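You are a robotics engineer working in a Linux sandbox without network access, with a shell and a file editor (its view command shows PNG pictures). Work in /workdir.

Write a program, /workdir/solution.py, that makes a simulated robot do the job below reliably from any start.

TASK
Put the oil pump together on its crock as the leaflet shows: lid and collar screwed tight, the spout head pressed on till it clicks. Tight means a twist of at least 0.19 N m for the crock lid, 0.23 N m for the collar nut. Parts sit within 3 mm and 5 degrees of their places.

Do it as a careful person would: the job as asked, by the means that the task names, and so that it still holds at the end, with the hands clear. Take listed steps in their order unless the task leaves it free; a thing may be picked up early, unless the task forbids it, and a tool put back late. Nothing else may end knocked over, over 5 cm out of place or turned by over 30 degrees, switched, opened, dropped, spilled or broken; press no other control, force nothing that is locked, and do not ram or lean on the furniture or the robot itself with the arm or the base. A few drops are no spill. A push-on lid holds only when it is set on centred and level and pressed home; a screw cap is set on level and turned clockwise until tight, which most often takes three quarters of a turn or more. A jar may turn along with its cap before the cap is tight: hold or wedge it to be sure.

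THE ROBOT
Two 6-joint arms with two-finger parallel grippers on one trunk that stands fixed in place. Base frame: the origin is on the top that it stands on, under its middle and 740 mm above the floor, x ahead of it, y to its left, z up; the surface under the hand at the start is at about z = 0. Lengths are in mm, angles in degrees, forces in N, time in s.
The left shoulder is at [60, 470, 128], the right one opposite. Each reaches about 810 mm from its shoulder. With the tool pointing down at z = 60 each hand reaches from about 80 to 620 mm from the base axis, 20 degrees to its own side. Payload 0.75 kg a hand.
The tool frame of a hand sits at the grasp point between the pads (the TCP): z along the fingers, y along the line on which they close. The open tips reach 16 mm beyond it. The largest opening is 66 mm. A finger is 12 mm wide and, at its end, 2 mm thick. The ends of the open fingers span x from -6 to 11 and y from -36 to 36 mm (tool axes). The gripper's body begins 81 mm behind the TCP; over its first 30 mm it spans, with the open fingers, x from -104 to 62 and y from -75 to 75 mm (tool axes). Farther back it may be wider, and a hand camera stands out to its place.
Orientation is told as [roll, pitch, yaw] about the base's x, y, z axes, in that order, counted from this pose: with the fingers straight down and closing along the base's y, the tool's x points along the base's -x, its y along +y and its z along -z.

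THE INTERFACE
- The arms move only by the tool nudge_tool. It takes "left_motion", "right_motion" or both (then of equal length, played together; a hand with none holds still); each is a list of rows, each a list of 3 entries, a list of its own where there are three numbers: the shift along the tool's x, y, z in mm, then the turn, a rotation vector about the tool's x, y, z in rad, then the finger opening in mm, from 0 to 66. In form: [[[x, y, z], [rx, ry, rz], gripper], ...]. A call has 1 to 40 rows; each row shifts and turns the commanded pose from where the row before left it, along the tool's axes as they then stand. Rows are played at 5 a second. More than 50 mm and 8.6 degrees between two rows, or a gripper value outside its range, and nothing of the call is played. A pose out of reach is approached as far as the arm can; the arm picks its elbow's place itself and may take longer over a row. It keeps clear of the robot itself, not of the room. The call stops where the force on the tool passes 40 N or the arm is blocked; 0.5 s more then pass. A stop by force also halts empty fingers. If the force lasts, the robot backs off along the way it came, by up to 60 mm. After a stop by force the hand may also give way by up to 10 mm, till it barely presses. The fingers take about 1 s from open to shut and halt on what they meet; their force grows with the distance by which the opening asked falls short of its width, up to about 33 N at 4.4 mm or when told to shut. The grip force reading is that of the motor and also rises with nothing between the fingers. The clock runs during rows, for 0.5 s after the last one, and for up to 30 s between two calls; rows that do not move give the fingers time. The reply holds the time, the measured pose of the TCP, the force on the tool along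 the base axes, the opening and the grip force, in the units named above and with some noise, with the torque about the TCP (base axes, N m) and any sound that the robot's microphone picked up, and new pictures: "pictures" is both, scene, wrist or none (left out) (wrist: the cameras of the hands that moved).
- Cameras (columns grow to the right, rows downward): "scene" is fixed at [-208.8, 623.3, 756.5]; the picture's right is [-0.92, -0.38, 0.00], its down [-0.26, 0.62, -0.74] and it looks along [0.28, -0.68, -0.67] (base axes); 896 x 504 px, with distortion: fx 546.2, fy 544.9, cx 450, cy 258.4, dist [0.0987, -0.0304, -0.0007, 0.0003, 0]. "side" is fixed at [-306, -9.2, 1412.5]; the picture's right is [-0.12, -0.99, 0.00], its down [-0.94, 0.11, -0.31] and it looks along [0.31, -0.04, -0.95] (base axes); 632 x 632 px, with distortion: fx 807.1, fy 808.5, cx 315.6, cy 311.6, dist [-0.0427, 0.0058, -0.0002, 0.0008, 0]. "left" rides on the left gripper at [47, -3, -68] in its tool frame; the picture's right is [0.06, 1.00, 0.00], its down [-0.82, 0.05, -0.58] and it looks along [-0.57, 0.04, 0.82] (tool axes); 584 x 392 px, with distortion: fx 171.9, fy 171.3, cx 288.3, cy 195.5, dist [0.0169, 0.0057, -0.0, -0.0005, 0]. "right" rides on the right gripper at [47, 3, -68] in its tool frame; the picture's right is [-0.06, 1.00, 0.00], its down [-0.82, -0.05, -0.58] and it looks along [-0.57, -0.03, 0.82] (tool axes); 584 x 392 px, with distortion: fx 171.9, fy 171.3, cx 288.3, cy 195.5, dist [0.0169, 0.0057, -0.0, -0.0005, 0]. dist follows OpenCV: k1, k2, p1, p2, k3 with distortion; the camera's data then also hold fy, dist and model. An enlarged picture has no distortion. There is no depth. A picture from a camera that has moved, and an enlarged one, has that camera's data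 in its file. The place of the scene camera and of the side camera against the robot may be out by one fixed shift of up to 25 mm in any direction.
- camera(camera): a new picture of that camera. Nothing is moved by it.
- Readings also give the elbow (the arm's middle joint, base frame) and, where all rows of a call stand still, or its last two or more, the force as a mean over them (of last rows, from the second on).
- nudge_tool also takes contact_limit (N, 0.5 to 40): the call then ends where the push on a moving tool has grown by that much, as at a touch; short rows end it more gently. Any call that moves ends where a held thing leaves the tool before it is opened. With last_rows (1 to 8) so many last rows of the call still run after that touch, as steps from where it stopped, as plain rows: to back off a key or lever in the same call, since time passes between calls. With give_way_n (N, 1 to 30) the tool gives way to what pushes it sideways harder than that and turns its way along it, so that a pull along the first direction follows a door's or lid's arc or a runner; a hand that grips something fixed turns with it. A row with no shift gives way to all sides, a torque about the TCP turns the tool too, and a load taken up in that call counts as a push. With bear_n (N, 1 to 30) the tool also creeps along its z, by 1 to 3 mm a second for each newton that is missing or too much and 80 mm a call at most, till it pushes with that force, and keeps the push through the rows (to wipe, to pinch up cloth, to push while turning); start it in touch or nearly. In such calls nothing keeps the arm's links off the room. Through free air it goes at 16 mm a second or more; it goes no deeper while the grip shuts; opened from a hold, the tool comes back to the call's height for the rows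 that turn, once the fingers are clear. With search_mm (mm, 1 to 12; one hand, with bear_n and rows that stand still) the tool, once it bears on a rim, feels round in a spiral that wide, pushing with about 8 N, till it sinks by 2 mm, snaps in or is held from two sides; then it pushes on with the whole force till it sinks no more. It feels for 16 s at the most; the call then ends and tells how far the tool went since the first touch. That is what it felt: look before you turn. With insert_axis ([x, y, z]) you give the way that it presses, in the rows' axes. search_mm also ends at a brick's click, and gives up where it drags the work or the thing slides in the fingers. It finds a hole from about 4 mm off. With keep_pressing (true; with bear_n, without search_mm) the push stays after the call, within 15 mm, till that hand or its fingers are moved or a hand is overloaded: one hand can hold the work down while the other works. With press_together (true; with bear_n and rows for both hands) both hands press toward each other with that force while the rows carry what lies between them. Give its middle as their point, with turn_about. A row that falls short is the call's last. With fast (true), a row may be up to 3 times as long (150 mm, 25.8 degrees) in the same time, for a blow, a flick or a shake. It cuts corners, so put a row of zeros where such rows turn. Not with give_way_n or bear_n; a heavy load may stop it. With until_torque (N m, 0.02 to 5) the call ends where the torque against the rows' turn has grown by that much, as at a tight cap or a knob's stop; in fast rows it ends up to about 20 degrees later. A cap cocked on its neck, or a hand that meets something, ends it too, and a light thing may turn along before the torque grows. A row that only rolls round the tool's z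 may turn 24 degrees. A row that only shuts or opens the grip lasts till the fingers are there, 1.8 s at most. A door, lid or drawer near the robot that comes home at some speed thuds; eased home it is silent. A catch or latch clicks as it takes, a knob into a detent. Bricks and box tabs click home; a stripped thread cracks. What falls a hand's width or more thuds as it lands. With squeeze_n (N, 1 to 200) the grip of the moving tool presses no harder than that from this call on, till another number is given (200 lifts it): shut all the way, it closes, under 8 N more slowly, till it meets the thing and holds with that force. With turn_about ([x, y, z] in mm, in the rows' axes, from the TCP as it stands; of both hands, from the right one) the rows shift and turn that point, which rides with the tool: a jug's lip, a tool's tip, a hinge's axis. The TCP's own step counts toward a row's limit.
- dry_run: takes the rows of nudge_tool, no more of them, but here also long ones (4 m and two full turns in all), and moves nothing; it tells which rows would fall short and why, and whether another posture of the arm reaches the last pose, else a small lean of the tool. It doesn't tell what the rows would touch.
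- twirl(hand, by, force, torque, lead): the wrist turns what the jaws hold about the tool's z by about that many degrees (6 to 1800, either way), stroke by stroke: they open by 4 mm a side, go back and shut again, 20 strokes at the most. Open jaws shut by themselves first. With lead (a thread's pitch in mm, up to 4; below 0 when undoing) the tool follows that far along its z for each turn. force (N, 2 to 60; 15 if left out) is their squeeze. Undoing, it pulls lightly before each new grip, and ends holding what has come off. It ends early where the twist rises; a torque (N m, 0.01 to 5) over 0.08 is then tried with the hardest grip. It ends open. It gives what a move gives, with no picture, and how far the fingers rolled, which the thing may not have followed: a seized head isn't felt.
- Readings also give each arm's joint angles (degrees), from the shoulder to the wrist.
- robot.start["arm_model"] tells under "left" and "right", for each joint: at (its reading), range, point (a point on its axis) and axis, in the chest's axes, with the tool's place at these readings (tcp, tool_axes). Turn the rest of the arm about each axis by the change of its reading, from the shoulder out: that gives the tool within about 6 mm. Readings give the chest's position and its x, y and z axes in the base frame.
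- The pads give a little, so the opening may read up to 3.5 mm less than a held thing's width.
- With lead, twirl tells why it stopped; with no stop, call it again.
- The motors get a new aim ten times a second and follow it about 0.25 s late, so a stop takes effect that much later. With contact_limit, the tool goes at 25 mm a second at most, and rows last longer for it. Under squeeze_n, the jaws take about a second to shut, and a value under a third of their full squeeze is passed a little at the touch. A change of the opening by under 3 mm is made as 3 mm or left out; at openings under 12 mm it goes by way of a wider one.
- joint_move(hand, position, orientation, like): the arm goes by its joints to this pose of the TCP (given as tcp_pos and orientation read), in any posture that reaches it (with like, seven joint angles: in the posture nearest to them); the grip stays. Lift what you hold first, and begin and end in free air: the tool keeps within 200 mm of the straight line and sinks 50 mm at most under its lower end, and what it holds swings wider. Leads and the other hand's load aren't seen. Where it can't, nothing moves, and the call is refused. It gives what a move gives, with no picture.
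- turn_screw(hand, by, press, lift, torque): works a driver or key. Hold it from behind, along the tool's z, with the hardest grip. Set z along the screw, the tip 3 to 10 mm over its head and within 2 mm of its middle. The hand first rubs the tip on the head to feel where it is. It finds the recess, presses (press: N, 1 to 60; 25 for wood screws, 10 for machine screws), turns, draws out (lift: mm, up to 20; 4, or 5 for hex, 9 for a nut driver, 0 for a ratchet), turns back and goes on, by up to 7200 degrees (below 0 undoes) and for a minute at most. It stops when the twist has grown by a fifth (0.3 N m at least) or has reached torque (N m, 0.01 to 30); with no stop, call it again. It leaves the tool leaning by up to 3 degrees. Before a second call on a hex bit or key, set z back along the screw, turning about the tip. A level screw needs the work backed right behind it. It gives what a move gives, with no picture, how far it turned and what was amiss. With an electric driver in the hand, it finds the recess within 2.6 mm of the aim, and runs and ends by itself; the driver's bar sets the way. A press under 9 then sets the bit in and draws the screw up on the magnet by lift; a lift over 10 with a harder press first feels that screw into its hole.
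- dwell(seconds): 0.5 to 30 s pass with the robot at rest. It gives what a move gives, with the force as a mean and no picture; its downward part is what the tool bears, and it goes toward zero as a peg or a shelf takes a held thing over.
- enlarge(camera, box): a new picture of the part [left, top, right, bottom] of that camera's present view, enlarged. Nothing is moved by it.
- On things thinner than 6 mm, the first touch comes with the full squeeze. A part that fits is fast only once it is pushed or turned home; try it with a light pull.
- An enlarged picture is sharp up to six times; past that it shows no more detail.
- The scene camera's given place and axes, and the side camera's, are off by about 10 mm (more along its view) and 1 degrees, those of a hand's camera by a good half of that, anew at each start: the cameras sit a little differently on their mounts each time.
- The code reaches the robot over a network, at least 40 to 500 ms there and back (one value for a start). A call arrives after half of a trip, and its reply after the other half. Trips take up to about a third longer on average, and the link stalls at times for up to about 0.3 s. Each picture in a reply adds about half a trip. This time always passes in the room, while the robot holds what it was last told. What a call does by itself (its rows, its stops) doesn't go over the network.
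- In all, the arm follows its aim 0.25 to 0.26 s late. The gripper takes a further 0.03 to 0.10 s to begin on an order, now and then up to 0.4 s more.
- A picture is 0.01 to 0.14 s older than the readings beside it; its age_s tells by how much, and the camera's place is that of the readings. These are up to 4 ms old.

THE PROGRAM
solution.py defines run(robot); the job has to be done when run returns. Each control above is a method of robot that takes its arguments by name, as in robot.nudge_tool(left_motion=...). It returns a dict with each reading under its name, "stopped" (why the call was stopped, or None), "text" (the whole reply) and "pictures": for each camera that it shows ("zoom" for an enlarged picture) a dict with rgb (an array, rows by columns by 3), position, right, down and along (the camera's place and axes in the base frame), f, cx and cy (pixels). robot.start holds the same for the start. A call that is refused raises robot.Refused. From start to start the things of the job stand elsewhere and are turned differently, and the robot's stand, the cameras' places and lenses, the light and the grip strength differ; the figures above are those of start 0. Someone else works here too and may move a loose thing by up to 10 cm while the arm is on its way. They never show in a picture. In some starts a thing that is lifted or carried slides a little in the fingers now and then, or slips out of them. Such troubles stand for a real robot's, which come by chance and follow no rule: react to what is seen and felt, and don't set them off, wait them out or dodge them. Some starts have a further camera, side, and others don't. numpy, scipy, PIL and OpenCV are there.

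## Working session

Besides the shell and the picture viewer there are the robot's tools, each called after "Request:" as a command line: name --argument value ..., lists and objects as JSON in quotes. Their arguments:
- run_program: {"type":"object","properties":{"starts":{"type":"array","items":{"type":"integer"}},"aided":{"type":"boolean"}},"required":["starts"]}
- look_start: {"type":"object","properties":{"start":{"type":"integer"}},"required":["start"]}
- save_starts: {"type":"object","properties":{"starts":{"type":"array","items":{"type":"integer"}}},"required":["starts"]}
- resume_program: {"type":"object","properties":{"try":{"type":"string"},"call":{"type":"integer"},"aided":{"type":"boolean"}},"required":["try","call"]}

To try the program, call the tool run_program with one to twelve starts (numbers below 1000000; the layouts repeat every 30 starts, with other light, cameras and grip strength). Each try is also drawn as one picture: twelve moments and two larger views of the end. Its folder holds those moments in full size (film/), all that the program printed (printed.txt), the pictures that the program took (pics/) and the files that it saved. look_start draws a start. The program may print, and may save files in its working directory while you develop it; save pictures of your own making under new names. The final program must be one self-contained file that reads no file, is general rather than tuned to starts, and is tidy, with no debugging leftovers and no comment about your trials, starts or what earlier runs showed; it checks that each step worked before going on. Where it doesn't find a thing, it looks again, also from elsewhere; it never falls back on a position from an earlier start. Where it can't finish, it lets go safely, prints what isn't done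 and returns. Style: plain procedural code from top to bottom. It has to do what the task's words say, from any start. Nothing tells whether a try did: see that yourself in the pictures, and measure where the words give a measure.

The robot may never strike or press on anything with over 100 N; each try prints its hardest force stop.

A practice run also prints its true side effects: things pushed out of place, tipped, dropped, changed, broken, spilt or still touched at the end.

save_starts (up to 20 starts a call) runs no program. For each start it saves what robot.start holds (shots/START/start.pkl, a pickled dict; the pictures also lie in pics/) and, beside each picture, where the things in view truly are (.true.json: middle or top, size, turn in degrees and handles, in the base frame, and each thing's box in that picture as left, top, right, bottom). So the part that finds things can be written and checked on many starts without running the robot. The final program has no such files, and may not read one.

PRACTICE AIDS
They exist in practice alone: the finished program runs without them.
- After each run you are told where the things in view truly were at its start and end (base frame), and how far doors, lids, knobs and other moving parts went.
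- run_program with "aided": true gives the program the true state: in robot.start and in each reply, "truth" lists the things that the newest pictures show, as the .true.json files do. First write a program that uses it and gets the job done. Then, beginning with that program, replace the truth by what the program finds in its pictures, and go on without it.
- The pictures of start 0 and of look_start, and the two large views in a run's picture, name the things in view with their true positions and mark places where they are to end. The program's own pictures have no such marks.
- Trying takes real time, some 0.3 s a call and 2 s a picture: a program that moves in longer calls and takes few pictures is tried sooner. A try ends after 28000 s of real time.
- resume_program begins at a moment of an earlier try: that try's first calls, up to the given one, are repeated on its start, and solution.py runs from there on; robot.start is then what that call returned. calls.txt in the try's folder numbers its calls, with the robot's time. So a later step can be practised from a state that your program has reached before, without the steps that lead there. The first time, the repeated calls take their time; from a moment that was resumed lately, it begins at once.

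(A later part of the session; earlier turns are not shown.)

```bash
cd /workdir && cat src/a_geo.py src/b_view.py src/c_shapes.py
```

```text
import re

import cv2
import numpy as np
from scipy.spatial.transform import Rotation

UP = np.array([0.0, 0.0, 1.0])
SIDE = {"left": 1, "right": -1}
OTHER = {"left": "right", "right": "left"}


class Mishap(Exception):
    """A step that did not work."""


# ---------------------------------------------------------------- geometry

def unit(v):
    return np.asarray(v, float) / (np.linalg.norm(v, axis=-1, keepdims=True) + 1e-12)


def angle(a, b):
    return np.degrees(np.arccos(np.clip(unit(a) @ unit(b), -1, 1)))


def heading(degrees):
    return np.array([np.cos(np.radians(degrees)), np.sin(np.radians(degrees)), 0.0])


def bearing(v):
    return np.degrees(np.arctan2(v[1], v[0]))


def wrap(degrees):
    return (degrees + 180) % 360 - 180


def frame(position=(0, 0, 0), rotation=None):
    pose = np.eye(4)
    pose[:3, 3] = position
    if rotation is not None:
        pose[:3, :3] = rotation
    return pose


def turn(vector):
    """The rotation matrix of a rotation vector in degrees."""
    return cv2.Rodrigues(np.radians(np.asarray(vector, float)))[0]


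def turn_of(rotation):
    return np.degrees(Rotation.from_matrix(rotation).as_rotvec())


def turn_onto(a, b):
    """The shortest rotation that takes direction a to direction b."""
    return turn(unit(np.cross(a, b)) * angle(a, b))


def step(six):
    """A pose from a rotation vector and a shift."""
    return frame(six[3:6], turn(six[:3]))


def step_of(pose):
    return np.r_[turn_of(pose[:3, :3]), pose[:3, 3]]


def inverse(pose):
    return frame(-pose[:3, :3].T @ pose[:3, 3], pose[:3, :3].T)


def carry(pose, points):
    return np.asarray(points, float) @ pose[:3, :3].T + pose[:3, 3]


def shifted(pose, shift):
    return frame(shift) @ pose


def pointing(z, x):
    """Axes with the given z, and with x as near to the given one as can be."""
    z = unit(z)
    y = unit(np.cross(z, x))
    return np.c_[np.cross(y, z), y, z]


def tool_down(position, yaw, lean=0.0):
    """A tool pose with the fingers down, turned by yaw; lean tips them toward the camera's side."""
    return frame(position, turn([0, 0, yaw]) @ turn([0, 180 + lean, 0]))


# ---------------------------------------------------------------- arm kinematics

def make_arm(start, hand):
    """The state of one arm: its geometry, its calibration and what it was last told."""
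    model = start["arm_model"][hand]
    points = np.array(model["point"], float)
    upper, fore = points[3] - points[1], points[5] - points[3]
    picture = start["pictures"][hand]
    arm = {"name": hand, "side": SIDE[hand], "grip": 66.0, "load": None, "cast": np.zeros(3, np.float32),
           "shoulder": points[1] + start["chest position"],
           "links": np.linalg.norm([upper, fore, model["tcp"] - points[5]], axis=1),
           "crook": angle(upper, UP) * np.sign(upper[:2] @ fore[:2]) - model["at"][1],
           "limits": np.array(model["range"], float)[[0, 1, 3, 4, 5, 6]],
           "lag": np.zeros(6), "offsets": np.zeros(6), "mount_error": np.zeros(6), "bias": np.zeros(3)}
    arm["lens"] = {"focal": picture["f"], "centre": np.array([picture["cx"], picture["cy"]]), "dist": None,
                   "size": np.array(picture["rgb"].shape[1::-1])}
    note_readings(arm, start)
    camera = camera_pose(picture)
    arm["mount"] = frame([47.2, -2.85 * SIDE[hand], -68.1], arm["read"][:3, :3].T @ camera[:3, :3])
    arm["bias"] = arm["read"][:3, 3] - (camera @ inverse(arm["mount"]))[:3, 3]
    note_readings(arm, start)
    return arm


def note_readings(arm, reply):
    hand = arm["name"]
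    rotation = Rotation.from_euler("xyz", reply[hand + "_orientation"], degrees=True).as_matrix()
    arm["read"] = frame(reply[hand + "_tcp_pos"] - arm["bias"], rotation @ turn([0, 180, 0]))
    arm["joints"] = joints_for(arm, arm["read"], np.array(reply[hand + "_joint angles"])[[0, 1, 3, 4, 5, 6]])
    arm["width"] = reply[hand + "_gripper_width"]
    arm["force"] = np.array(reply[hand + "_force"], float)


def arm_points(arm, joints):
    """The elbow, the wrist and the tool's pose at these joint angles."""
    mirror = -arm["side"]
    upper, fore, hand = arm["links"]
    base = turn([0, 0, mirror * joints[0]])
    forearm = base @ turn([0, joints[1] + joints[2], 0])
    elbow = arm["shoulder"] + upper * (base @ turn([0, joints[1] + arm["crook"], 0]))[:, 2]
    wrist = elbow + fore * forearm[:, 2]
    tool = forearm @ turn([0, 0, mirror * joints[3]]) @ turn([0, joints[4], 0]) @ turn([0, 0, mirror * joints[5]])
    return elbow, wrist, frame(wrist + hand * tool[:, 2], tool)


def joints_for(arm, pose, near=None):
    """The joint angles for a tool pose, with the wrist bent down unless near says otherwise."""
    mirror = -arm["side"]
    upper, fore, hand = arm["links"]
    wrist = pose[:3, 3] - hand * pose[:3, 2] - arm["shoulder"]
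    reach = np.linalg.norm(wrist)
    corner = np.degrees(np.arccos(np.clip([(upper ** 2 + reach ** 2 - fore ** 2) / (2 * upper * reach),
                                           (reach ** 2 - upper ** 2 - fore ** 2) / (2 * upper * fore)], -1, 1)))
    lift = angle(wrist, UP) - corner[0] - arm["crook"]
    bend = corner[1] + arm["crook"]
    rest = (turn([0, 0, bearing(wrist)]) @ turn([0, lift + bend, 0])).T @ pose[:3, :3]
    joints = np.array([mirror * bearing(wrist), lift, bend, mirror * bearing(rest[:, 2]), angle(rest[:, 2], UP),
                       mirror * bearing([-rest[2, 0], rest[2, 1]])])
    if near is not None and abs(wrap(joints[3] - near[3])) > 90:
        joints[3:] = wrap(joints[3] + 180), -joints[4], wrap(joints[5] + 180)
    return joints


def true_tool(arm, joints=None):
    """Where the tool truly is at these readings of the joints."""
    return arm_points(arm, (arm["joints"] if joints is None else joints) + arm["offsets"])[2]


# ---------------------------------------------------------------- pictures

def camera_pose(picture):
    return frame(picture["position"], pointing(picture["along"], picture["right"]))


def make_view(picture, arm=None):
    """A picture with its lens and, from a hand's camera, the arm's state when it was taken."""
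    view = {"log": np.log(picture["rgb"].astype(np.float32) + 15), "given": camera_pose(picture), "maps": {},
            "focal": np.array([picture["f"], picture.get("fy", picture["f"])], float),
            "centre": np.array([picture["cx"], picture["cy"]], float), "dist": picture.get("dist"),
            "arm": arm, "width": None, "slack": np.zeros(6)}
    if arm is not None:
        view["joints"] = joints_for(arm, view["given"] @ inverse(arm["mount"]), arm["joints"])
        view["width"] = arm["width"]
    return view


def camera_on_tool(arm):
    return arm["mount"] @ step(arm["mount_error"])


def eye_pose(view):
    """The calibrated pose of a view's camera."""
    if view["arm"] is None:
        return view["given"] @ step(view["slack"])
    return true_tool(view["arm"], view["joints"] + view["slack"]) @ camera_on_tool(view["arm"])


def project(view, points):
    """The pixels of points that are given in the camera's frame."""
    xy = points[..., :2] / np.maximum(points[..., 2:], 1.0)
    if view["dist"] is not None:
        k1, k2, p1, p2, k3 = view["dist"]
        x, y = xy[..., 0], xy[..., 1]
        r2 = np.minimum(x * x + y * y, 2.0 if view["arm"] is None else 5.0)
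        xy = xy * (1 + r2 * (k1 + r2 * (k2 + r2 * k3)))[..., None] + np.stack(
            [2 * p1 * x * y + p2 * (r2 + 2 * x * x), p1 * (r2 + 2 * y * y) + 2 * p2 * x * y], -1)
    return xy * view["focal"] + view["centre"]


def sample(image, pixels):
    """The image at these pixels; zero outside it."""
    pixels = np.clip(pixels, -9, 9999).astype(np.float32)
    count = pixels.size // 2
    grid = np.pad(pixels.reshape(-1, 2), ((0, 256 - count % 256), (0, 0))).reshape(-1, 256, 2)
    values = cv2.remap(image, grid, None, cv2.INTER_LINEAR).reshape((-1,) + image.shape[2:])
    return values[:count].reshape(pixels.shape[:-1] + image.shape[2:])


def ramp(values, low, high):
    return np.clip((values - low) / (high - low), 0, 1).astype(np.float32)


def free_map(view):
    """1 where the picture shows the room, 0 where the hand's own fingers are."""
    free = np.ones(view["log"].shape[:2], np.uint8)
    if view["width"] is not None:
        tool = inverse(camera_on_tool(view["arm"]))
        for sign in (-1, 1):
            corners = (FINGER + [0, view["width"] / 2, 0]) * [1, sign, 1]
            pixels = project(dict(view, dist=None), carry(tool, corners))
            cv2.fillConvexPoly(free, cv2.convexHull(np.clip(pixels, -9000, 9000).astype(np.int32)), 0)
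    return cv2.erode(free, np.ones((7, 7)), borderValue=0).astype(np.float32)


def colour_map(view, kind):
    """How much each pixel looks like the given kind of surface, from 0 to 1."""
    red, green, blue = np.moveaxis(layer(view, "log", 0.8) - view["arm"]["cast"], -1, 0)
    if kind == "green":
        return ramp(green - red, -0.15, 0.3) * ramp(green - blue, -0.05, 0.1)
    if kind == "blue":
        return ramp(blue - red, -0.25, 0.45) * ramp(blue - green, -0.15, 0.05)
    if kind == "red":
        return ramp(red - green, 0.35, 0.7)
    if kind == "grey":
        return ramp(np.abs(red - blue) + np.abs(2 * green - red - blue), 0.32, 0.08)
    return (np.float32(5.6) - np.maximum(np.maximum(red, green), blue)) / 2


def grain_map(view):
    """The direction and the strength of the edge at each pixel, as the three entries of a tensor."""
    dx, dy = (cv2.Sobel(layer(view, "log", 0.8), -1, *order) / 8 for order in ((1, 0), (0, 1)))
    tensor = np.stack([dx * dx, dx * dy, dy * dy], -1).sum(2)
    return tensor * (layer(view, "free") / (tensor[..., 0] + tensor[..., 2] + 0.05 ** 2))[..., None]


def layer(view, kind, blur=0.0):
    """A map that is derived from a picture, kept for further use."""
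    key = (kind, round(blur, 1))
    if key not in view["maps"]:
        if blur > 0:
            view["maps"][key] = cv2.GaussianBlur(layer(view, kind), (0, 0), key[1])
        elif kind == "log":
            return view["log"]
        else:
            view["maps"][key] = free_map(view) if kind == "free" else grain_map(view) if kind == "grain" else colour_map(view, kind)
    return view["maps"][key]


# ---------------------------------------------------------------- outlines of the things

def lathe(profile, faint=()):
    """A solid of revolution from its section (radius, height); the circles in faint show no edge."""
    profile = np.array(profile, float)
    inside = np.zeros((int(profile[:, 1].max() * 4) + 9, int(profile[:, 0].max() * 4) + 5), np.uint8)
    cv2.fillPoly(inside, [np.round((profile + [0, 1]) * 64).astype(np.int32)], 1, shift=4)
    inside = cv2.erode(inside, np.ones((3, 3), np.uint8), borderType=cv2.BORDER_REPLICATE) > 0
    drums = [(max(r0, r1), z0, z1) for (r0, z0), (r1, z1) in zip(profile, profile[1:]) if z1 > z0]
    return {"kind": "lathe", "profile": profile, "faint": faint, "inside": inside, "drums": drums, "cue": "log",
            "bounds": profile.max(0), "size": float(np.hypot(2 * profile[:, 0].max(), profile[:, 1].max()))}


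def hidden_by(shape, points, eye):
    """Which points lie behind or in a solid of revolution; all in the solid's frame."""
    way = unit(eye - points)
    nearest = np.maximum(-((points - [0, 0, shape["profile"][:, 1].max() / 2]) * way).sum(1) - shape["size"] / 2, 0)
    distance = nearest[:, None] + np.r_[np.arange(0.8, 6, 0.8), np.arange(6, shape["size"], 2.0)]
    ray = points[:, None] + way[:, None] * distance[..., None]
    rows, columns = shape["inside"].shape
    row = np.clip((ray[..., 2] * 4 + 4.5).astype(int), 0, rows - 1)
    column = np.clip((np.hypot(ray[..., 0], ray[..., 1]) * 4 + 0.5).astype(int), 0, columns - 1)
    return shape["inside"][row, column].any(1)


def lathe_outline(shape, eye, gap):
    """The circles and the flanks of a solid of revolution that can be seen from the eye."""
    profile, points, tangents = shape["profile"], [], []
    for index, (radius, height) in enumerate(profile):
        if radius > 0 and index not in shape["faint"]:
            around = np.linspace(0, 2 * np.pi, max(16, int(2 * np.pi * radius / gap)), endpoint=False)
            points.append(np.c_[radius * np.cos(around), radius * np.sin(around), height + 0 * around])
            tangents.append(np.c_[-np.sin(around), np.cos(around), 0 * around])
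    for (r0, z0), (r1, z1) in zip(profile[:-1], profile[1:]):
        if z1 - z0 < 2:
            continue
        cosine = (r0 + (r1 - r0) / (z1 - z0) * (eye[2] - z0)) / (np.hypot(eye[0], eye[1]) + 1e-6)
        if abs(cosine) < 1:
            count = max(1, int((z1 - z0) / gap * np.hypot(*unit(eye - [0, 0, z0])[:2])))
            for sign in (-1, 1):
                out = heading(bearing(eye) + sign * np.degrees(np.arccos(cosine)))
                along = (r1 - r0) * out + (z1 - z0) * UP
                points.append(r0 * out + z0 * UP + np.outer((np.arange(count) + 0.5) / count, along))
                tangents.append(np.tile(unit(along), (count, 1)))
    points, tangents = np.vstack(points), np.vstack(tangents)
    seen = ~hidden_by(shape, points, eye)
    return points[seen], tangents[seen]


def board_outline(shape, eye, gap):
    """A board's outline against the table, counterclockwise; its edges are rounded."""
    points, tangents = [], []
    for index in range(4):
        out, along = heading(90 * index), heading(90 * index + 90)
        half, length = shape["half"][index % 2] - BOARD_ROUNDING, shape["half"][1 - index % 2] - 6
        height = BOARD_ROUNDING if eye @ out > half else BOARD_TOP - BOARD_ROUNDING
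        middle = half * out + height * UP
        middle = middle + BOARD_ROUNDING * unit(np.cross(along, eye - middle))
        steps = np.arange(-length, length, 2 * gap)
        points.append(middle + np.outer(steps, along))
        tangents.append(np.tile(along, (len(steps), 1)))
    return np.vstack(points), np.vstack(tangents)


def along_lines(lines, gap):
    """Points and directions along straight lines, each given by its two ends."""
    counts = [max(1, int(np.linalg.norm(end - begin) / gap)) for begin, end in lines]
    return (np.vstack([begin + np.outer((np.arange(n) + 0.5) / n, end - begin) for (begin, end), n in zip(lines, counts)]),
            np.vstack([np.tile(unit(end - begin), (n, 1)) for (begin, end), n in zip(lines, counts)]))


def finger_outline(shape, gap):
    """The edges of both fingers that the hand's camera sees against the room, counterclockwise."""
    corners = FINGER + [0, shape["width"] / 2, 0]
    chain = np.array([0.6 * corners[2] + 0.4 * corners[6], corners[2], corners[0], corners[1],
                      0.6 * corners[1] + 0.4 * corners[5]])
    mirrored = chain[::-1] * [1, -1, 1]
    return along_lines(list(zip(chain[:-1], chain[1:])) + list(zip(mirrored[:-1], mirrored[1:])), gap)


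def leaflet_outline(shape, gap):
    """The foot of the leaflet's face and the lower part of its sides."""
    left, right = np.array([[0, shape["half"], 0], [0, -shape["half"], 0.0]])
    return along_lines([(left + 0.4 * shape["rise"], left), (left, right), (right, right + 0.4 * shape["rise"])], gap)


def ball_outline(shape, eye, gap):
    """The rim of a disc that faces the eye."""
    radius, height = shape["disc"]
    axes = pointing(eye - height * UP, [1, 0.1, 0])
    rim = np.array([heading(degrees) for degrees in range(0, 360, 12)])
    return height * UP + radius * rim @ axes.T, np.cross(UP, rim) @ axes.T


def tube_outline(shape, eye, gap):
    """The flanks of the spout's tube."""
    lines = []
    for begin, end in zip(shape["tube"][:-1], shape["tube"][1:]):
        aside = shape["bore"] * unit(np.cross(end - begin, eye - begin))
        lines += [(begin + aside, end + aside), (end - aside, begin - aside)]
    points, tangents = along_lines(lines, gap)
    seen = ~hidden_by(shape, points, eye)
    return points[seen], tangents[seen]


def outline(shape, eye, gap):
    """Points on a thing's visible edges and the edges' directions, in the thing's frame."""
    if shape["kind"] == "board":
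        return board_outline(shape, eye, gap)
    if shape["kind"] == "fingers":
        return finger_outline(shape, gap)
    if shape["kind"] == "leaflet":
        return leaflet_outline(shape, gap)
    if shape["kind"] == "ball":
        return ball_outline(shape, eye, gap)
    parts = [lathe_outline(shape, eye, gap)] + ([tube_outline(shape, eye, gap)] if "tube" in shape else [])
    return np.vstack([part[0] for part in parts]), np.vstack([part[1] for part in parts])


# ---------------------------------------------------------------- fitting outlines to pictures

def edge_profiles(view, shape, seen_at, reach, hiders=()):
    """The edge strength across a thing's outline, as far as reach (mm) to either side of it.

    The hiders are shapes that may be in front of it, with their poses in its frame."""
    eye = inverse(seen_at)[:3, 3]
    pixel = np.linalg.norm(eye) / view["focal"][0]
    points, tangents = outline(shape, eye, max(1.0, 4 * pixel, reach / 3))
    local = carry(seen_at, points)
    pixels = project(view, local)
    keep = (local[:, 2] > 15) & (sample(layer(view, "free"), pixels) > 0.99)
    for other, other_at in hiders:
        keep[keep] = ~hidden_by(other, carry(inverse(other_at), points[keep]), carry(inverse(other_at), eye))
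    if keep.sum() < 6:
        return None
    points, tangents, local, pixels = points[keep], tangents[keep], local[keep], pixels[keep]
    motion = np.stack([project(view, local + 0.1 * axis) - pixels for axis in seen_at[:3, :3].T], 1) * 10
    along = unit(np.einsum("nk,nkj->nj", tangents, motion))
    across = np.c_[-along[:, 1], along[:, 0]]
    pull = np.einsum("nkj,nj->nk", motion, across)
    scale = np.median(np.linalg.norm(pull, axis=1))
    spacing = max(0.5, max(reach * scale, 3.0) / 12)
    offsets = np.arange(-25, 26) * spacing
    image = layer(view, shape["cue"], 2 ** np.round(np.log2(max(spacing, 1.0))) * 0.8)
    lines = pixels[:, None] + across[:, None] * offsets[:, None]
    values = sum(sample(image, lines + shift * along[:, None]) for shift in (-1.7, 0, 1.7)) / 3
    change = values[:, 2:] - values[:, :-2]
    strength = np.linalg.norm(change, axis=2) if change.ndim == 3 else np.maximum(-0.3 * change, 0)
    strength *= sample(layer(view, "free"), lines)[:, 1:-1] > 0.99
    before, peak, after = strength[:, :-2], strength[:, 1:-1], strength[:, 2:]
    is_peak = (peak > before) & (peak >= after) & (before > 0) & (after > 0)
    places = offsets[2:-2] + spacing * 0.5 * (before - after) / np.minimum(before - 2 * peak + after, -1e-9) * is_peak
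    return {"jacobian": np.c_[np.radians(np.cross(points, pull)), pull], "places": places, "pixels": pixels,
            "worth": is_peak * peak ** 2 / (peak ** 2 + 0.035 ** 2), "spread": max(reach * scale, 1.2),
            "noise": max(0.5, 0.15 * scale, 0.2 * reach * scale), "points": points, "across": across}


def nearest_edges(edges, moved, spread):
    """For each outline point, the place and the weight of the edge that suits it best."""
    weights = edges["worth"] * np.exp(-0.5 * ((edges["places"] - moved[:, None]) / spread) ** 2)
    rows, best = np.arange(len(moved)), weights.argmax(1)
    return edges["places"][rows, best], weights[rows, best]


def fit_edges(pairs, place, deviations, reaches, values=None):
    """Finds the values with which the things' outlines lie on the pictures' edges.

    pairs lists (view, shape, hiders), and place(values) gives each shape's pose in its view's
    camera. The values are drawn toward zero by their standard deviations. Returns the values
    and, for each pair, the share of the outline that found an edge and the count of its points."""
    deviations = np.asarray(deviations, float)
    values = np.zeros(len(deviations)) if values is None else values.copy()
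    for reach in reaches:
        poses = place(values)
        back = [inverse(pose) for pose in poses]
        slopes = np.zeros((len(pairs), 6, len(values)))
        for index in range(len(values)):
            moved = np.array(back) @ np.array(place(values + 1e-3 * (np.arange(len(values)) == index)))
            slopes[:, :3, index] = np.degrees(moved[:, [2, 0, 1], [1, 2, 0]]) * 1e3
            slopes[:, 3:, index] = moved[:, :3, 3] * 1e3
        found = [edge_profiles(view, shape, pose, reach * shape.get("closeness", 1), hiders)
                 for (view, shape, hiders), pose in zip(pairs, poses)]
        change, support = np.zeros(len(values)), np.zeros((len(pairs), 2))
        for narrowing in (1.0, 0.85, 0.7, 0.6, 0.5, 0.5):
            matrix, vector = np.diag(deviations ** -2), -values / deviations ** 2
            for index, (edges, slope) in enumerate(zip(found, slopes)):
                if edges is not None:
                    jacobian = edges["jacobian"]
                    places, weights = nearest_edges(edges, jacobian @ (slope @ change), edges["spread"] * narrowing)
                    support[index] = weights.mean(), len(weights)
                    weighted = jacobian.T * weights / edges["noise"] ** 2
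                    matrix += slope.T @ (weighted @ jacobian) @ slope
                    vector += slope.T @ (weighted @ places)
            change = np.linalg.solve(matrix, vector)
        values += change
    place(values)
    return values, support


def share_found(support):
    """The share of all outline points of a fit that found an edge."""
    return support[:, 0] @ support[:, 1] / (support[:, 1].sum() + 5)


# ---------------------------------------------------------------- the things and the gripper

BOARD_TOP, BOARD_ROUNDING = 8.0, 1.5
FINGER = np.array([[8.5, 0, 16], [-1.4, 0, 16], [8.5, 1.56, 16], [-1.4, 1.56, 16],
                   [22.7, 0, -55], [-14, 0, -55], [22.7, 33.1, -55], [-14, 33.1, -55]])
SHAPES = {
    "blue": {"kind": "board", "half": (130, 100), "cue": "blue", "colour": (-0.25, 0.01, 0.24), "holders": []},
    "green": {"kind": "board", "half": (120, 90), "cue": "green", "colour": (-0.15, 0.18, -0.03),
              "holders": [(-50, -40, 16.5, 20), (65, 45, 16.5, 18), (-50, 45, 11, 11.5), (65, -40, 20.5, 30)]},
    "leaflet": {"kind": "leaflet", "half": 210, "rise": np.array([134.0, 0, 265]), "depth": 193, "cue": "log",
                "bounds": (60, 0)},
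    "crock": lathe([(0, 0), (54, 0), (54, 3), (58, 5), (58, 82), (55.2, 89.2), (45.8, 92.8), (46.2, 106), (44.2, 108),
                    (40, 108), (39, 89.5), (50, 80), (50, 10), (0, 10)], (1, 2, 11, 12)),
    "lid": lathe([(47, 0), (51, 0), (51.3, 14.4), (50.9, 17.5), (27.2, 18), (26.9, 33), (20.5, 32.5), (20.6, 44.9),
                  (19.6, 46), (17.4, 46), (17.7, 36), (17, 12), (47, 12)], (0, 11, 12)),
    "collar": lathe([(21, 0), (25.2, 0), (25.2, 22.5), (8.2, 22.5), (6.6, 20.7), (6.6, 18.7), (21, 18)], (6,)),
    "barrel": lathe([(0, 0), (12.6, 0), (15.6, 4), (15.6, 112.5), (20, 112.5), (20, 120), (13.7, 120), (12.4, 116),
                     (12.4, 10), (0, 10)], (8,)),
    "rod": lathe([(0, 0), (12, 0), (12, 14), (6, 14), (6, 92), (4.5, 95), (0, 95)], (1,)),
    "spring": lathe([(9.9, 1), (11.5, 1), (11.5, 51), (9.9, 51)], (0,)),
    "ball": dict(lathe([(0, 0), (6.4, 2.6), (9, 9), (6.4, 15.4), (0, 18)]), kind="ball", cue="grey", disc=(6.5, 12)),
    "spout": dict(lathe([(0, 0), (17.7, 0), (17.7, 13.8), (22, 20), (22, 29), (18, 33), (0, 33)]),
                  tube=np.array([[22, 0, 24], [69.7, 0, 24], [79.4, 0, 9.2]]), bore=4.3),
}
# At rest, the ball's rim mirrors the table and only the grey disc inside it stands out; in the fingers its rim shows.
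SHAPES["held ball"] = dict(SHAPES["ball"], cue="log", disc=(9, 9))

# The parts in the leaflet's order: the height at which each ends up, what it goes into or over, and how far it must
# have gone past the top of that before it is let go.
STEPS = {"lid": (94, "crock", 3.5), "barrel": (28, "lid", 8), "ball": (31, "barrel", -9), "spring": (52, "barrel", 7),
         "rod": (104, "barrel", 7), "collar": (131, "rod", 56), "spout": (185, "rod", 6)}
TWIST, PITCH = {"lid": 0.19, "collar": 0.23}, {"lid": 4, "collar": 3}
SQUEEZE = {"lid": 200, "barrel": 22, "ball": 12, "spring": 20, "rod": 25, "collar": 200, "spout": 200}
ON_BLUE, ON_GREEN = ("spout", "lid", "collar"), ("barrel", "rod", "spring", "ball")
INSIDE = ("ball", "spring")
SPOUT_YAW = 180
HOVER = 7

# The ways in which a thing may rest: its roll, its pitch, the height of its middle and the yaws worth trying.
ALL_ROUND = range(0, 360, 10)
RESTS = {
    "leaflet": [(0, 0, 0, range(-30, 31, 2))],
    "crock": [(0, 0, 54, [0])],
    "lid": [(0, 0, 23, [0])],
    "lid on the crock": [(0, 0, 117, [0])],
    "collar": [(0, 0, 11, [0]), (0, 90, 25, range(0, 180, 10))],
    "ball": [(0, 0, 9, [0])],
    "barrel": [(0, 0, 60, [0]), (0, 88, 15, ALL_ROUND)],
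    "rod": [(0, 0, 47.5, [0]), (0, 94, 9, ALL_ROUND)],
    "spring": [(0, 0, 25.5, [0]), (0, 90, 11.5, range(0, 180, 10))],
    "spout": [(0, 0, 16.5, ALL_ROUND), (80, 0, 20, ALL_ROUND), (-80, 0, 20, ALL_ROUND)],
}


def middle_of(name):
    return frame(SHAPES[name]["bounds"][1] / 2 * UP)


def centre_of(name, pose):
    return (pose @ middle_of(name))[:3, 3]


def top_of(name, pose):
    return carry(pose, SHAPES[name]["bounds"][1] * UP)


def is_lying(pose):
    return pose[2, 2] < 0.8


def end_for_end(name):
    return middle_of(name) @ step([180, 0, 0, 0, 0, 0]) @ inverse(middle_of(name))


def around(name, pose, margin=0):
    """Points that enclose a thing with a margin."""
    radius, height = SHAPES[name]["bounds"]
    ring = np.array([(radius + margin) * heading(degrees) for degrees in range(0, 360, 30)])
    return carry(pose, np.vstack([ring + z * UP for z in np.linspace(0, height, 5)] + [SHAPES[name].get("tube", ring)]))


def off_drum(points, radius, bottom, top):
    """The distance of points from an upright cylinder; below zero inside it."""
    out = np.hypot(points[..., 0], points[..., 1]) - radius
    over = np.maximum(points[..., 2] - top, bottom - points[..., 2])
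    return np.hypot(np.maximum(out, 0), np.maximum(over, 0)) + np.minimum(np.maximum(out, over), 0)


def off_line(points, begin, end):
    share = np.clip((points - begin) @ (end - begin) / np.sum((end - begin) ** 2), 0, 1)
    return np.linalg.norm(points - begin - share[..., None] * (end - begin), axis=-1)


def off_thing(points, name, pose):
    """The distance of points from a thing."""
    shape, local = SHAPES[name], carry(inverse(pose), points)
    x, y, z = np.moveaxis(local, -1, 0)
    if shape["kind"] == "board":
        gaps = [np.maximum(np.maximum(abs(x) - shape["half"][0], abs(y) - shape["half"][1]), z - BOARD_TOP)]
        gaps += [off_drum(local - [hx, hy, 0], radius, 0, top) for hx, hy, radius, top in shape["holders"]]
    elif shape["kind"] == "leaflet":
        front = local @ unit(np.cross(shape["rise"], [0, 1, 0]))
        gaps = [np.max([front, abs(y) - shape["half"], x - shape["depth"], z - shape["rise"][2]], 0)]
    else:
        gaps = [off_drum(local, *drum) for drum in shape["drums"]]
    if "tube" in shape:
        gaps += [off_line(local, *ends) - shape["bore"] for ends in zip(shape["tube"], shape["tube"][1:])]
    return np.min(gaps, 0)


def off_robot(points, spread=0):
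    """The distance of points from the camera mast and the arms' bases, these made wider by spread."""
    gaps = [off_drum(points, 50, 0, 60), off_line(points, np.zeros(3), np.array([-330.0, 0, 1200])) - 30]
    for side in (-1, 1):
        local = points - [60, 470 * side, 0]
        gaps += [off_drum(local, 100 + spread, 0, 42 + spread), off_drum(local, 52 + spread, 0, 120 + spread)]
    return np.min(gaps, 0)
```

```bash
cd /workdir && cat src/d_calib.py src/d_find.py src/e_move.py
```

```text
# ---------------------------------------------------------------- calibration

BOARD_OF = {"left": "blue", "right": "green"}


def views_of(views, hand):
    return [view for view in views if view["arm"]["name"] == hand]


def rough_board(views, name):
    """The place on the table where a board's colour fills its rectangle best."""
    xs, ys = np.arange(-200, 600, 5.0), np.arange(-650, 650, 5.0)
    colour = table_map(views, name, xs, ys, BOARD_TOP).real
    colour = (colour / (np.percentile(colour, 98) + 0.01) - 0.4).astype(np.float32)
    patch = np.stack(np.broadcast_arrays(np.arange(-165, 166, 5)[None], np.arange(-165, 166, 5)[:, None], 0), -1)
    best = (-np.inf, None)
    for yaw in range(-90, 90, 3):
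        inside = (np.abs((patch @ turn([0, 0, yaw]))[..., :2]) < SHAPES[name]["half"]).all(-1)
        _, score, _, (column, row) = cv2.minMaxLoc(cv2.filter2D(colour, -1, np.float32(inside / inside.sum())))
        if score > best[0]:
            best = (score, frame([xs[column], ys[row], 0], turn([0, 0, yaw])))
    return best[1]


def finger_view(views):
    """The fingers against a plain ground: the brighter end of what each pixel showed in these views."""
    view = dict(views[0], log=np.percentile([view["log"] for view in views], 70, axis=0).astype(np.float32))
    return dict(view, maps={}, width=None), {"kind": "fingers", "width": np.mean([view["width"] for view in views])}


def calibrate(world, views):
    """Finds each arm's joint offsets, its camera's seat and the boards from the survey's pictures."""
    arms = list(world["arms"].values())
    for arm in arms:
        arm["offsets"] = np.zeros(6)
    fingers = [finger_view(views_of(views, arm["name"])) for arm in arms]
    for arm, (view, shape) in zip(arms, fingers):
        def place_camera(values):
            arm["mount_error"] = values
            return [inverse(camera_on_tool(arm))]
        fit_edges([(view, dict(shape, cue="dark"), ())], place_camera, [0.4] * 3 + [5] * 3, [12, 8, 5, 3, 2, 1, 0.5])
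    for view in views:
        view["maps"] = {}
    boards = {name: rough_board(views_of(views, hand), name) for hand, name in BOARD_OF.items()}

    def place(values):
        for arm, part in zip(arms, values[6:30].reshape(2, 12)):
            arm["offsets"], arm["mount_error"] = part[:6], part[6:]
        for (name, pose), (yaw, x, y) in zip(boards.items(), values[:6].reshape(2, 3)):
            world["things"][name] = pose @ step([0, 0, yaw, x, y, 0])
        for view, slack in zip(views, values[30:].reshape(-1, 6)):
            view["slack"] = slack
        eyes = [inverse(eye_pose(view)) for view in views]
        return [eye @ world["things"][name] for eye in eyes for name in boards] + [inverse(camera_on_tool(arm)) for arm in arms]

    pairs = [(view, SHAPES[name], ()) for view in views for name in boards]
    pairs += [(view, dict(shape, cue="dark", closeness=0.1), ()) for view, shape in fingers]
    deviations = np.r_[[5, 30, 30] * 2, [0.5, 0.7, 0.7, 2.5, 1.5, 2.5, 0.5, 0.5, 0.5, 5, 5, 5] * 2]
    values = np.r_[np.zeros(6), np.ravel([(np.zeros(6), arm["mount_error"]) for arm in arms])]
    values, _ = fit_edges(pairs, place, deviations, [35, 28, 20, 12, 8, 5, 3, 2], values)
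    deviations = np.r_[deviations, [0.1, 0.1, 0.1, 0.2, 0.2, 0.2] * len(views)]
    _, support = fit_edges(pairs, place, deviations, [2, 1.5, 1, 0.7], np.r_[values, np.zeros(6 * len(views))])
    if share_found(support[:-2]) < 0.35:
        raise Mishap("the boards are not seen well enough to calibrate the arms")


def balance_colours(world, views):
    """Finds the colour cast of each hand's camera from the board on its side."""
    for hand, name in BOARD_OF.items():
        spots = carry(world["things"][name], [(x, y, BOARD_TOP) for x in range(-90, 91, 30) for y in range(-60, 61, 30)])
        colour = np.median(mean_over(views_of(views, hand), "log", spots), 0)
        world["arms"][hand]["cast"] = np.float32(colour - colour.mean() - SHAPES[name]["colour"])
    for view in views:
        view["maps"] = {}


# ---------------------------------------------------------------- finding things

CELL, STOREY = 2.0, 5.0


def refit(views, parts, about, deviations, reaches, hiders=()):
    """Fits things, given as (name, pose), to these views as one body; gives its move and the share of edges found.

    The deviations are those of a turn and a shift of the frame about."""
    pairs, seen_at = [], []
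    for view in views:
        eye = inverse(eye_pose(view))
        for name, pose in parts:
            others = [(SHAPES[other], inverse(pose) @ at) for other, at in [*parts, *hiders] if other != name]
            pairs.append((view, SHAPES[name], others))
            seen_at.append((eye @ about, inverse(about) @ pose))
    values, support = fit_edges(pairs, lambda values: [eye @ step(values) @ pose for eye, pose in seen_at], deviations, reaches)
    return about @ step(values) @ inverse(about), share_found(support)


def mean_over(views, kind, points):
    """The mean of a layer at these points of the room, over the views that show them."""
    total, count = 0, 0
    for view in views:
        local = carry(inverse(eye_pose(view)), points)
        pixels = project(view, local)
        seen = sample(layer(view, "free"), pixels) * (local[..., 2] > 20)
        if kind == "grain":
            uu, uv, vv = np.moveaxis(sample(layer(view, kind, 1.3), pixels), -1, 0)
            du, dv = (np.gradient(pixels[..., k], axis=1) + 1j * np.gradient(pixels[..., k], axis=0) for k in (0, 1))
            size = uu * abs(du) ** 2 + 2 * uv * (du * dv.conj()).real + vv * abs(dv) ** 2
            values = (uu * du * du + 2 * uv * du * dv + vv * dv * dv) / (size + 1e-6) * (uu + vv)
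        else:
            values = sample(layer(view, kind), pixels)
        total, count = total + seen.T * values.T, count + seen.T
    return (total / (count + (0.7 if kind == "grain" else 0.01))).T


def table_map(views, kind, xs, ys, height):
    """A map from above at this height. In that of the grain, an edge is a complex number of twice its angle."""
    return mean_over(views, kind, np.stack(np.broadcast_arrays(xs[None], ys[:, None], height), -1)).astype(np.complex64)


def pattern(name, pose):
    """What a thing shows from above, as points with weights: its edges, and its colour against the ground around it."""
    shape = SHAPES[name]
    local, tangents = outline(shape, carry(inverse(pose), pose[:3, 3] + 400 * UP), shape["bounds"][0] / 5)
    points, tangents = carry(pose, local), tangents @ pose[:3, :3].T
    turns = -(tangents[:, 0] - 1j * tangents[:, 1]) ** 2
    if shape["kind"] == "leaflet":
        outward = np.cross(tangents, np.cross(pose[:3, :3] @ shape["rise"], pose[:3, 1]))
        inner, outer = points - 10 * unit(outward), points + 10 * unit(outward)
    else:
        ways = np.array([heading(degrees) for degrees in range(0, 360, 20)])
        corners = points[(points @ ways.T).argmax(0)] + 7 * ways
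        outer = np.vstack([corners + share * (np.roll(corners, 1, 0) - corners) for share in (0, 0.33, 0.67)])
        axis = np.where(np.hypot(local[:, :1], local[:, 1:2]) < shape["bounds"][0] + 1, local * UP, local * [1, 0, 1])
        inner = carry(pose, 0.6 * local + 0.4 * axis)[::3]
    colour = "red" if name == "spout" else "grey"
    return [("grain", points, turns / abs(turns).sum()), (colour, inner, np.full(len(inner), 0.4 / len(inner))),
            (colour, outer, np.full(len(outer), -0.4 / len(outer)))]


def off_others(world, points, name):
    """The distance of points from the robot and from all things but the boards and the named one with what is on it."""
    own = world["stack"] if name in world["stack"] else [name]
    return np.min([off_robot(points)] + [off_thing(points, other, pose) for other, pose in world["things"].items()
                                         if other not in own and SHAPES[other]["kind"] != "board"], 0)


def candidates(world, views, name, rest, near, reach, maps):
    """The two poses of one way of resting, within reach of a place on the table, that suit the views best."""
    roll, pitch, height, yaws = rest
    poses = [frame((ground + height) * UP, turn([0, 0, yaw]) @ turn([roll, pitch, 0])) @ inverse(middle_of(name))
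             for yaw in yaws for ground in ([0] if name in ("leaflet", "crock") else [0, BOARD_TOP])]
    border, size = int((250 if name == "leaflet" else 100) / CELL), int(2 * reach / CELL)
    xs, ys = (near[k] - reach + CELL * np.arange(-border, size + border) for k in (0, 1))
    scores = np.zeros((len(poses), size, size), np.float32)
    for pose, score in zip(poses, scores):
        for kind, points, weights in pattern(name, pose):
            for (x, y, z), weight in zip(np.round(points / [CELL, CELL, STOREY]).astype(int), weights.astype(np.complex64)):
                if (kind, z, border) not in maps:
                    maps[kind, z, border] = table_map(views, kind, xs, ys, z * STOREY)
                score += (weight * maps[kind, z, border][border + y:, border + x:][:size, :size]).real
    places = np.stack(np.broadcast_arrays(xs[None, border:-border], ys[border:-border, None], 0), -1)
    best = scores.max(0) - (off_others(world, places + height * UP, name) < 5) - remoteness(places, near)
    for _ in range(2):
        column, line = cv2.minMaxLoc(best)[3]
        cv2.circle(best, (column, line), 9, -9, -1)
        yield shifted(poses[scores[:, line, column].argmax()], places[line, column])


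def remoteness(points, near):
    """What counts against a find that lies far from where the thing was looked for."""
    return np.maximum(np.linalg.norm((points - near)[..., :2], axis=-1) - 150, 0) / 1000


def ground_under(world, point):
    """The height of what a thing stands on at this place."""
    on_board = min(off_thing(np.r_[point[:2], 0], name, world["things"][name]) for name in BOARD_OF.values()) < 4.5
    return BOARD_TOP if on_board else 0.0


def sunk(world, name, pose):
    """How far a thing reaches into the table or a board; below zero if it floats."""
    points = carry(pose, [radius * heading(degrees) + height * UP
                          for radius, height in SHAPES[name]["profile"] for degrees in range(0, 360, 20)])
    return -np.min([points[:, 2]] + [off_thing(points, board, world["things"][board]) for board in BOARD_OF.values()])


def fit_resting(world, views, name, pose, reaches):
    """Fits a thing that rests somewhere; gives a score and its pose. One that can only be level is held to the ground."""
    if name == "leaflet":
        deviations = [0.01, 0.01, 3, 8, 8, 1]
    elif name == "spring" and is_lying(pose):
        deviations, centre = [0.01, 0.01, 4, 5, 5, 0.1], centre_of(name, pose)
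        centre[2] = ground_under(world, centre) + SHAPES[name]["bounds"][0]
        pose = frame(centre, pointing(pose[:3, 2] * [1, 1, 0], UP)) @ inverse(middle_of(name))
    elif name in ("lid", "collar", "spout") or is_lying(pose):
        deviations = [4, 4, 4, 5, 5, 2]
    else:
        deviations = [0.01, 0.01, 0.01, 5, 5, 0.1]
        pose = frame(np.r_[pose[:2, 3], 0 if name == "crock" else ground_under(world, pose[:3, 3])])
    change, support = refit(views, [(name, pose)], frame(centre_of(name, pose)), deviations, reaches)
    pose = change @ pose
    contrast = sum(mean_over(views, kind, points) @ weights for kind, points, weights in pattern(name, pose)[1:])
    return support + contrast, pose


def search(world, views, name, near, reach, maps):
    """The poses that a thing may have within reach of a place on the table, the likeliest first."""
    rests = RESTS["lid on the crock" if name == "lid" and name in world["stack"] else name]
    found = [fit_resting(world, views, name, pose, [8, 6, 6, 4, 4, 3, 2, 1.5])
             for rest in rests for pose in candidates(world, views, name, rest, near, reach, maps)]
    found.sort(key=lambda entry: remoteness(entry[1][:3, 3], near) - entry[0])
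    return [pose for _, pose in found]


# ---------------------------------------------------------------- moving the arms

FRICTION = np.array([0.08, 0.45, 0.14, 0.05, 0.06, 0.08])
RELUCTANCE = np.array([0.5, 1.0, 0.5, 0.5, 0.5, 0.1])
TOOL = np.eye(4)


def reading_for(arm, pose):
    """The joint readings at which the tool truly has this pose."""
    return joints_for(arm, pose) - arm["offsets"]


def row(change, grip):
    return [change[:3, 3].tolist(), np.radians(turn_of(change[:3, :3])).tolist(), float(grip)]


def pause(arm, count):
    return [row(TOOL, arm["grip"])] * count


def rows_through(arm, goals, pace=35, swing=8):
    """Rows along straight lines through these true poses, turning the way that the joints allow."""
    rows, joints, here = [], arm["joints"], arm["read"]
    for goal in goals:
        final = reading_for(arm, goal)
        begin, end = here[:3, 3], arm_points(arm, final)[2][:3, 3]
        turns = [arm_points(arm, joints + share * (final - joints))[2][:3, :3] for share in np.linspace(0, 1, 17)]
        sweep = 16 * max(np.linalg.norm(turn_of(a.T @ b)) for a, b in zip(turns, turns[1:]))
        count = int(max(np.linalg.norm(end - begin) / pace, sweep / swing)) + 1
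        for share in np.arange(1, count + 1) / count:
            pose = frame(begin + share * (end - begin), arm_points(arm, joints + share * (final - joints))[2][:3, :3])
            rows.append(row(inverse(here) @ pose, arm["grip"]))
            here = pose
        arm["lag"] = np.clip(arm["lag"] + final - joints, -FRICTION, FRICTION)
        joints = final
    return rows


def load_pose(arm):
    return true_tool(arm) @ arm["load"]["held"]


def unload(world, arm):
    """Notes where the held part has left the hand; gives its name."""
    name = arm["load"]["name"]
    world["things"][name], world["last seen"][name] = load_pose(arm), centre_of(name, load_pose(arm))
    arm["load"] = None
    return name


def play(world, rows, **options):
    """Plays rows for one hand or both, in as many calls as it takes; ends at the first stop."""
    count = max(map(len, rows.values()))
    rows = {hand: own + pause(world["arms"][hand], count - len(own)) for hand, own in rows.items()}
    for first in range(0, count, 40):
        reply = world["robot"].nudge_tool(pictures="none", **options,
                                          **{hand + "_motion": own[first:first + 40] for hand, own in rows.items()})
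        world["clicked"] |= bool(re.search("heard:.*(snap|click)", reply["text"]))
        for arm in world["arms"].values():
            note_readings(arm, reply)
        for arm in world["arms"].values():
            if arm["load"] and arm["width"] < arm["load"]["width"] / 2:
                raise Mishap(f"the {unload(world, arm)} slipped out of the fingers")
        if reply["stopped"]:
            break
    return reply


def move(world, arm, *goals, pace=35):
    """Takes the tool through these poses; it comes to rest some millimetres off the last."""
    reply = play(world, {arm["name"]: rows_through(arm, goals, pace) + pause(arm, 1)})
    if reply["stopped"] or np.linalg.norm(miss(arm, goals[-1], TOOL)[3:]) > 30:
        raise Mishap(f"the {arm['name']} hand did not get where it was sent ({reply['stopped']})")


def jog(world, arm, change):
    """Turns the joints by a little; each joint's aim is first taken through its band of friction."""
    change = change / max(1, np.abs(change).sum() / 6, np.abs(change[:3]).sum() / 2.5)
    lag = np.where(np.abs(change) > 0.04, np.sign(change) * FRICTION, 0.7 * arm["lag"])
    aim, before = change + lag - arm["lag"], arm["joints"]
    reply = play(world, {arm["name"]: [row(inverse(arm["read"]) @ arm_points(arm, before + aim)[2], arm["grip"])]
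                         + pause(arm, 1)})
    moved = arm["joints"] - before
    arm["lag"] = np.where(np.abs(moved) > 0.15, np.sign(moved) * FRICTION, np.clip(lag + change - moved, -FRICTION, FRICTION))
    return reply


def miss(arm, goal, held, joints=None):
    """How far a frame that rides with the tool is from its goal: a turn and a shift, in the goal's axes."""
    return step_of(inverse(goal) @ true_tool(arm, joints) @ held)


def correction(arm, goal, held, along):
    """The small change of the joints that best takes a frame on the tool to its goal."""
    error, slack = miss(arm, goal, held), np.array([0.5, 0.5, 1.0, 0.15, 0.15, along / 2])
    slopes = np.array([miss(arm, goal, held, arm["joints"] + 0.01 * axis) - error for axis in np.eye(6)]).T * 100
    scaled = np.vstack([slopes / slack[:, None], np.diag(RELUCTANCE)])
    return -np.linalg.lstsq(scaled, np.r_[error / slack, np.zeros(6)], rcond=None)[0]


def settle(world, arm, goal, held, across, along):
    """Creeps up on a goal until it is met within about so many mm across and along the goal's z."""
    for count in range(-int(np.linalg.norm(miss(arm, goal, held)) / 5), 12):
        error = miss(arm, goal, held)
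        if max(np.hypot(*error[3:5]) / across, abs(error[5]) / along, np.abs(error[:3]).max() / 1.5) < 1 + max(count, 0) / 10:
            return
        if jog(world, arm, correction(arm, goal, held, along))["stopped"]:
            break
    if np.linalg.norm(miss(arm, goal, held)[3:]) > 2 + 2 * along:
        raise Mishap(f"the {arm['name']} hand does not come to rest where it should")


def glide(world, arm, begin, end, held, stride):
    """Creeps along the line between two poses; where something is in the way, it eases off and gives False."""
    way = end[:3, 3] - begin[:3, 3]
    count = max(1, int(np.ceil(np.linalg.norm(way) / stride)))
    for left in np.arange(count)[::-1] / count:
        goal = shifted(end, -left * way)
        stopped = jog(world, arm, correction(arm, goal, held, 0.8))["stopped"]
        behind = (goal - true_tool(arm) @ held)[:3, 3] @ unit(way)
        if stopped or (way[2] < 0 and behind > stride + 1 and arm["force"][2] > 8):
            jog(world, arm, -correction(arm, goal, held, 0.8))
            return False
    return True


def rise(world, arm, height):
    """Lifts the tool straight up, with next to no drift."""
    glide(world, arm, true_tool(arm), shifted(true_tool(arm), height * UP), TOOL, 6)


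def lift_off(world, arm, height):
    """Lifts the tool in long strides, which also take up what is left of a push."""
    goal = shifted(true_tool(arm), height * UP)
    for _ in range(3):
        if true_tool(arm)[2, 3] < goal[2, 3] - height / 2:
            play(world, {arm["name"]: rows_through(arm, [goal], 10) + pause(arm, 1)})


def set_grip(world, arm, opening, squeeze=200):
    arm["grip"] = opening
    play(world, {arm["name"]: pause(arm, 3)}, squeeze_n=squeeze)


def ceiling(arm, tool):
    """The greatest height at which the arm reaches a tool pose that is moved straight up or down."""
    wrist = tool[:3, 3] - arm["links"][2] * tool[:3, 2] - arm["shoulder"]
    return tool[2, 3] - wrist[2] + np.sqrt(max((arm["links"][:2].sum() - 10) ** 2 - wrist[:2] @ wrist[:2], 0))


def tallest(world):
    return max(around(name, pose)[:, 2].max() for name, pose in world["things"].items() if "drums" in SHAPES[name])


def raised(arm, tool, height):
    """A tool pose lifted to a height, or as near as the arm reaches; it leans less if the wrist needs that."""
    options = []
    for share in (0, 0.3, 0.6, 1):
        pose = frame(tool[:3, 3], turn(share * turn_of(turn_onto(tool[:3, 2], -UP))) @ tool[:3, :3])
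        pose = shifted(pose, max(min(height, ceiling(arm, pose)) - pose[2, 3], 0) * UP)
        options.append((max(strain(arm, pose), 6) + share, pose))
    return min(options, key=lambda option: option[0])[1] if height > tool[2, 3] + 20 else options[0][1]


def travel(world, arm, goal):
    """Takes the hand and its load up, across above everything, and down to a pose."""
    ends = true_tool(arm), goal
    points = around(arm["load"]["name"], arm["load"]["held"]) if arm["load"] else FINGER
    hanging = max(-(points @ pose[2, :3]).min() for pose in ends)
    for extra in range(0, 200, 30):
        corners = [raised(arm, pose, max(210, tallest(world) + hanging + 32) + extra) for pose in ends]
        line = np.linspace(corners[0][:3, 3], corners[1][:3, 3], 20)
        if off_thing(line - hanging * UP, "leaflet", world["things"]["leaflet"]).min() > (60 if arm["load"] else 45):
            break
    move(world, arm, *corners, goal, pace=25 if arm["load"] else 35)


def mirrored(arm, position, angles):
    """A pose that is given for the left hand, for either hand."""
    side = arm["side"]
    rotation = Rotation.from_euler("xyz", np.multiply(angles, [side, 1, side]), degrees=True).as_matrix()
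    return frame(np.multiply(position, [1, side, 1]), rotation @ turn([0, 180, 0]))


def park(world, arm):
    """Takes a hand out of the other's way."""
    rest = mirrored(arm, (220, 320, 270), (0, 0, -45))
    if np.linalg.norm(miss(arm, rest, TOOL)[3:]) > 30:
        travel(world, arm, rest)


def outward(arm, point):
    """The yaw of the tool at this place when the wrist is not rolled."""
    return bearing(point - arm["shoulder"])
```

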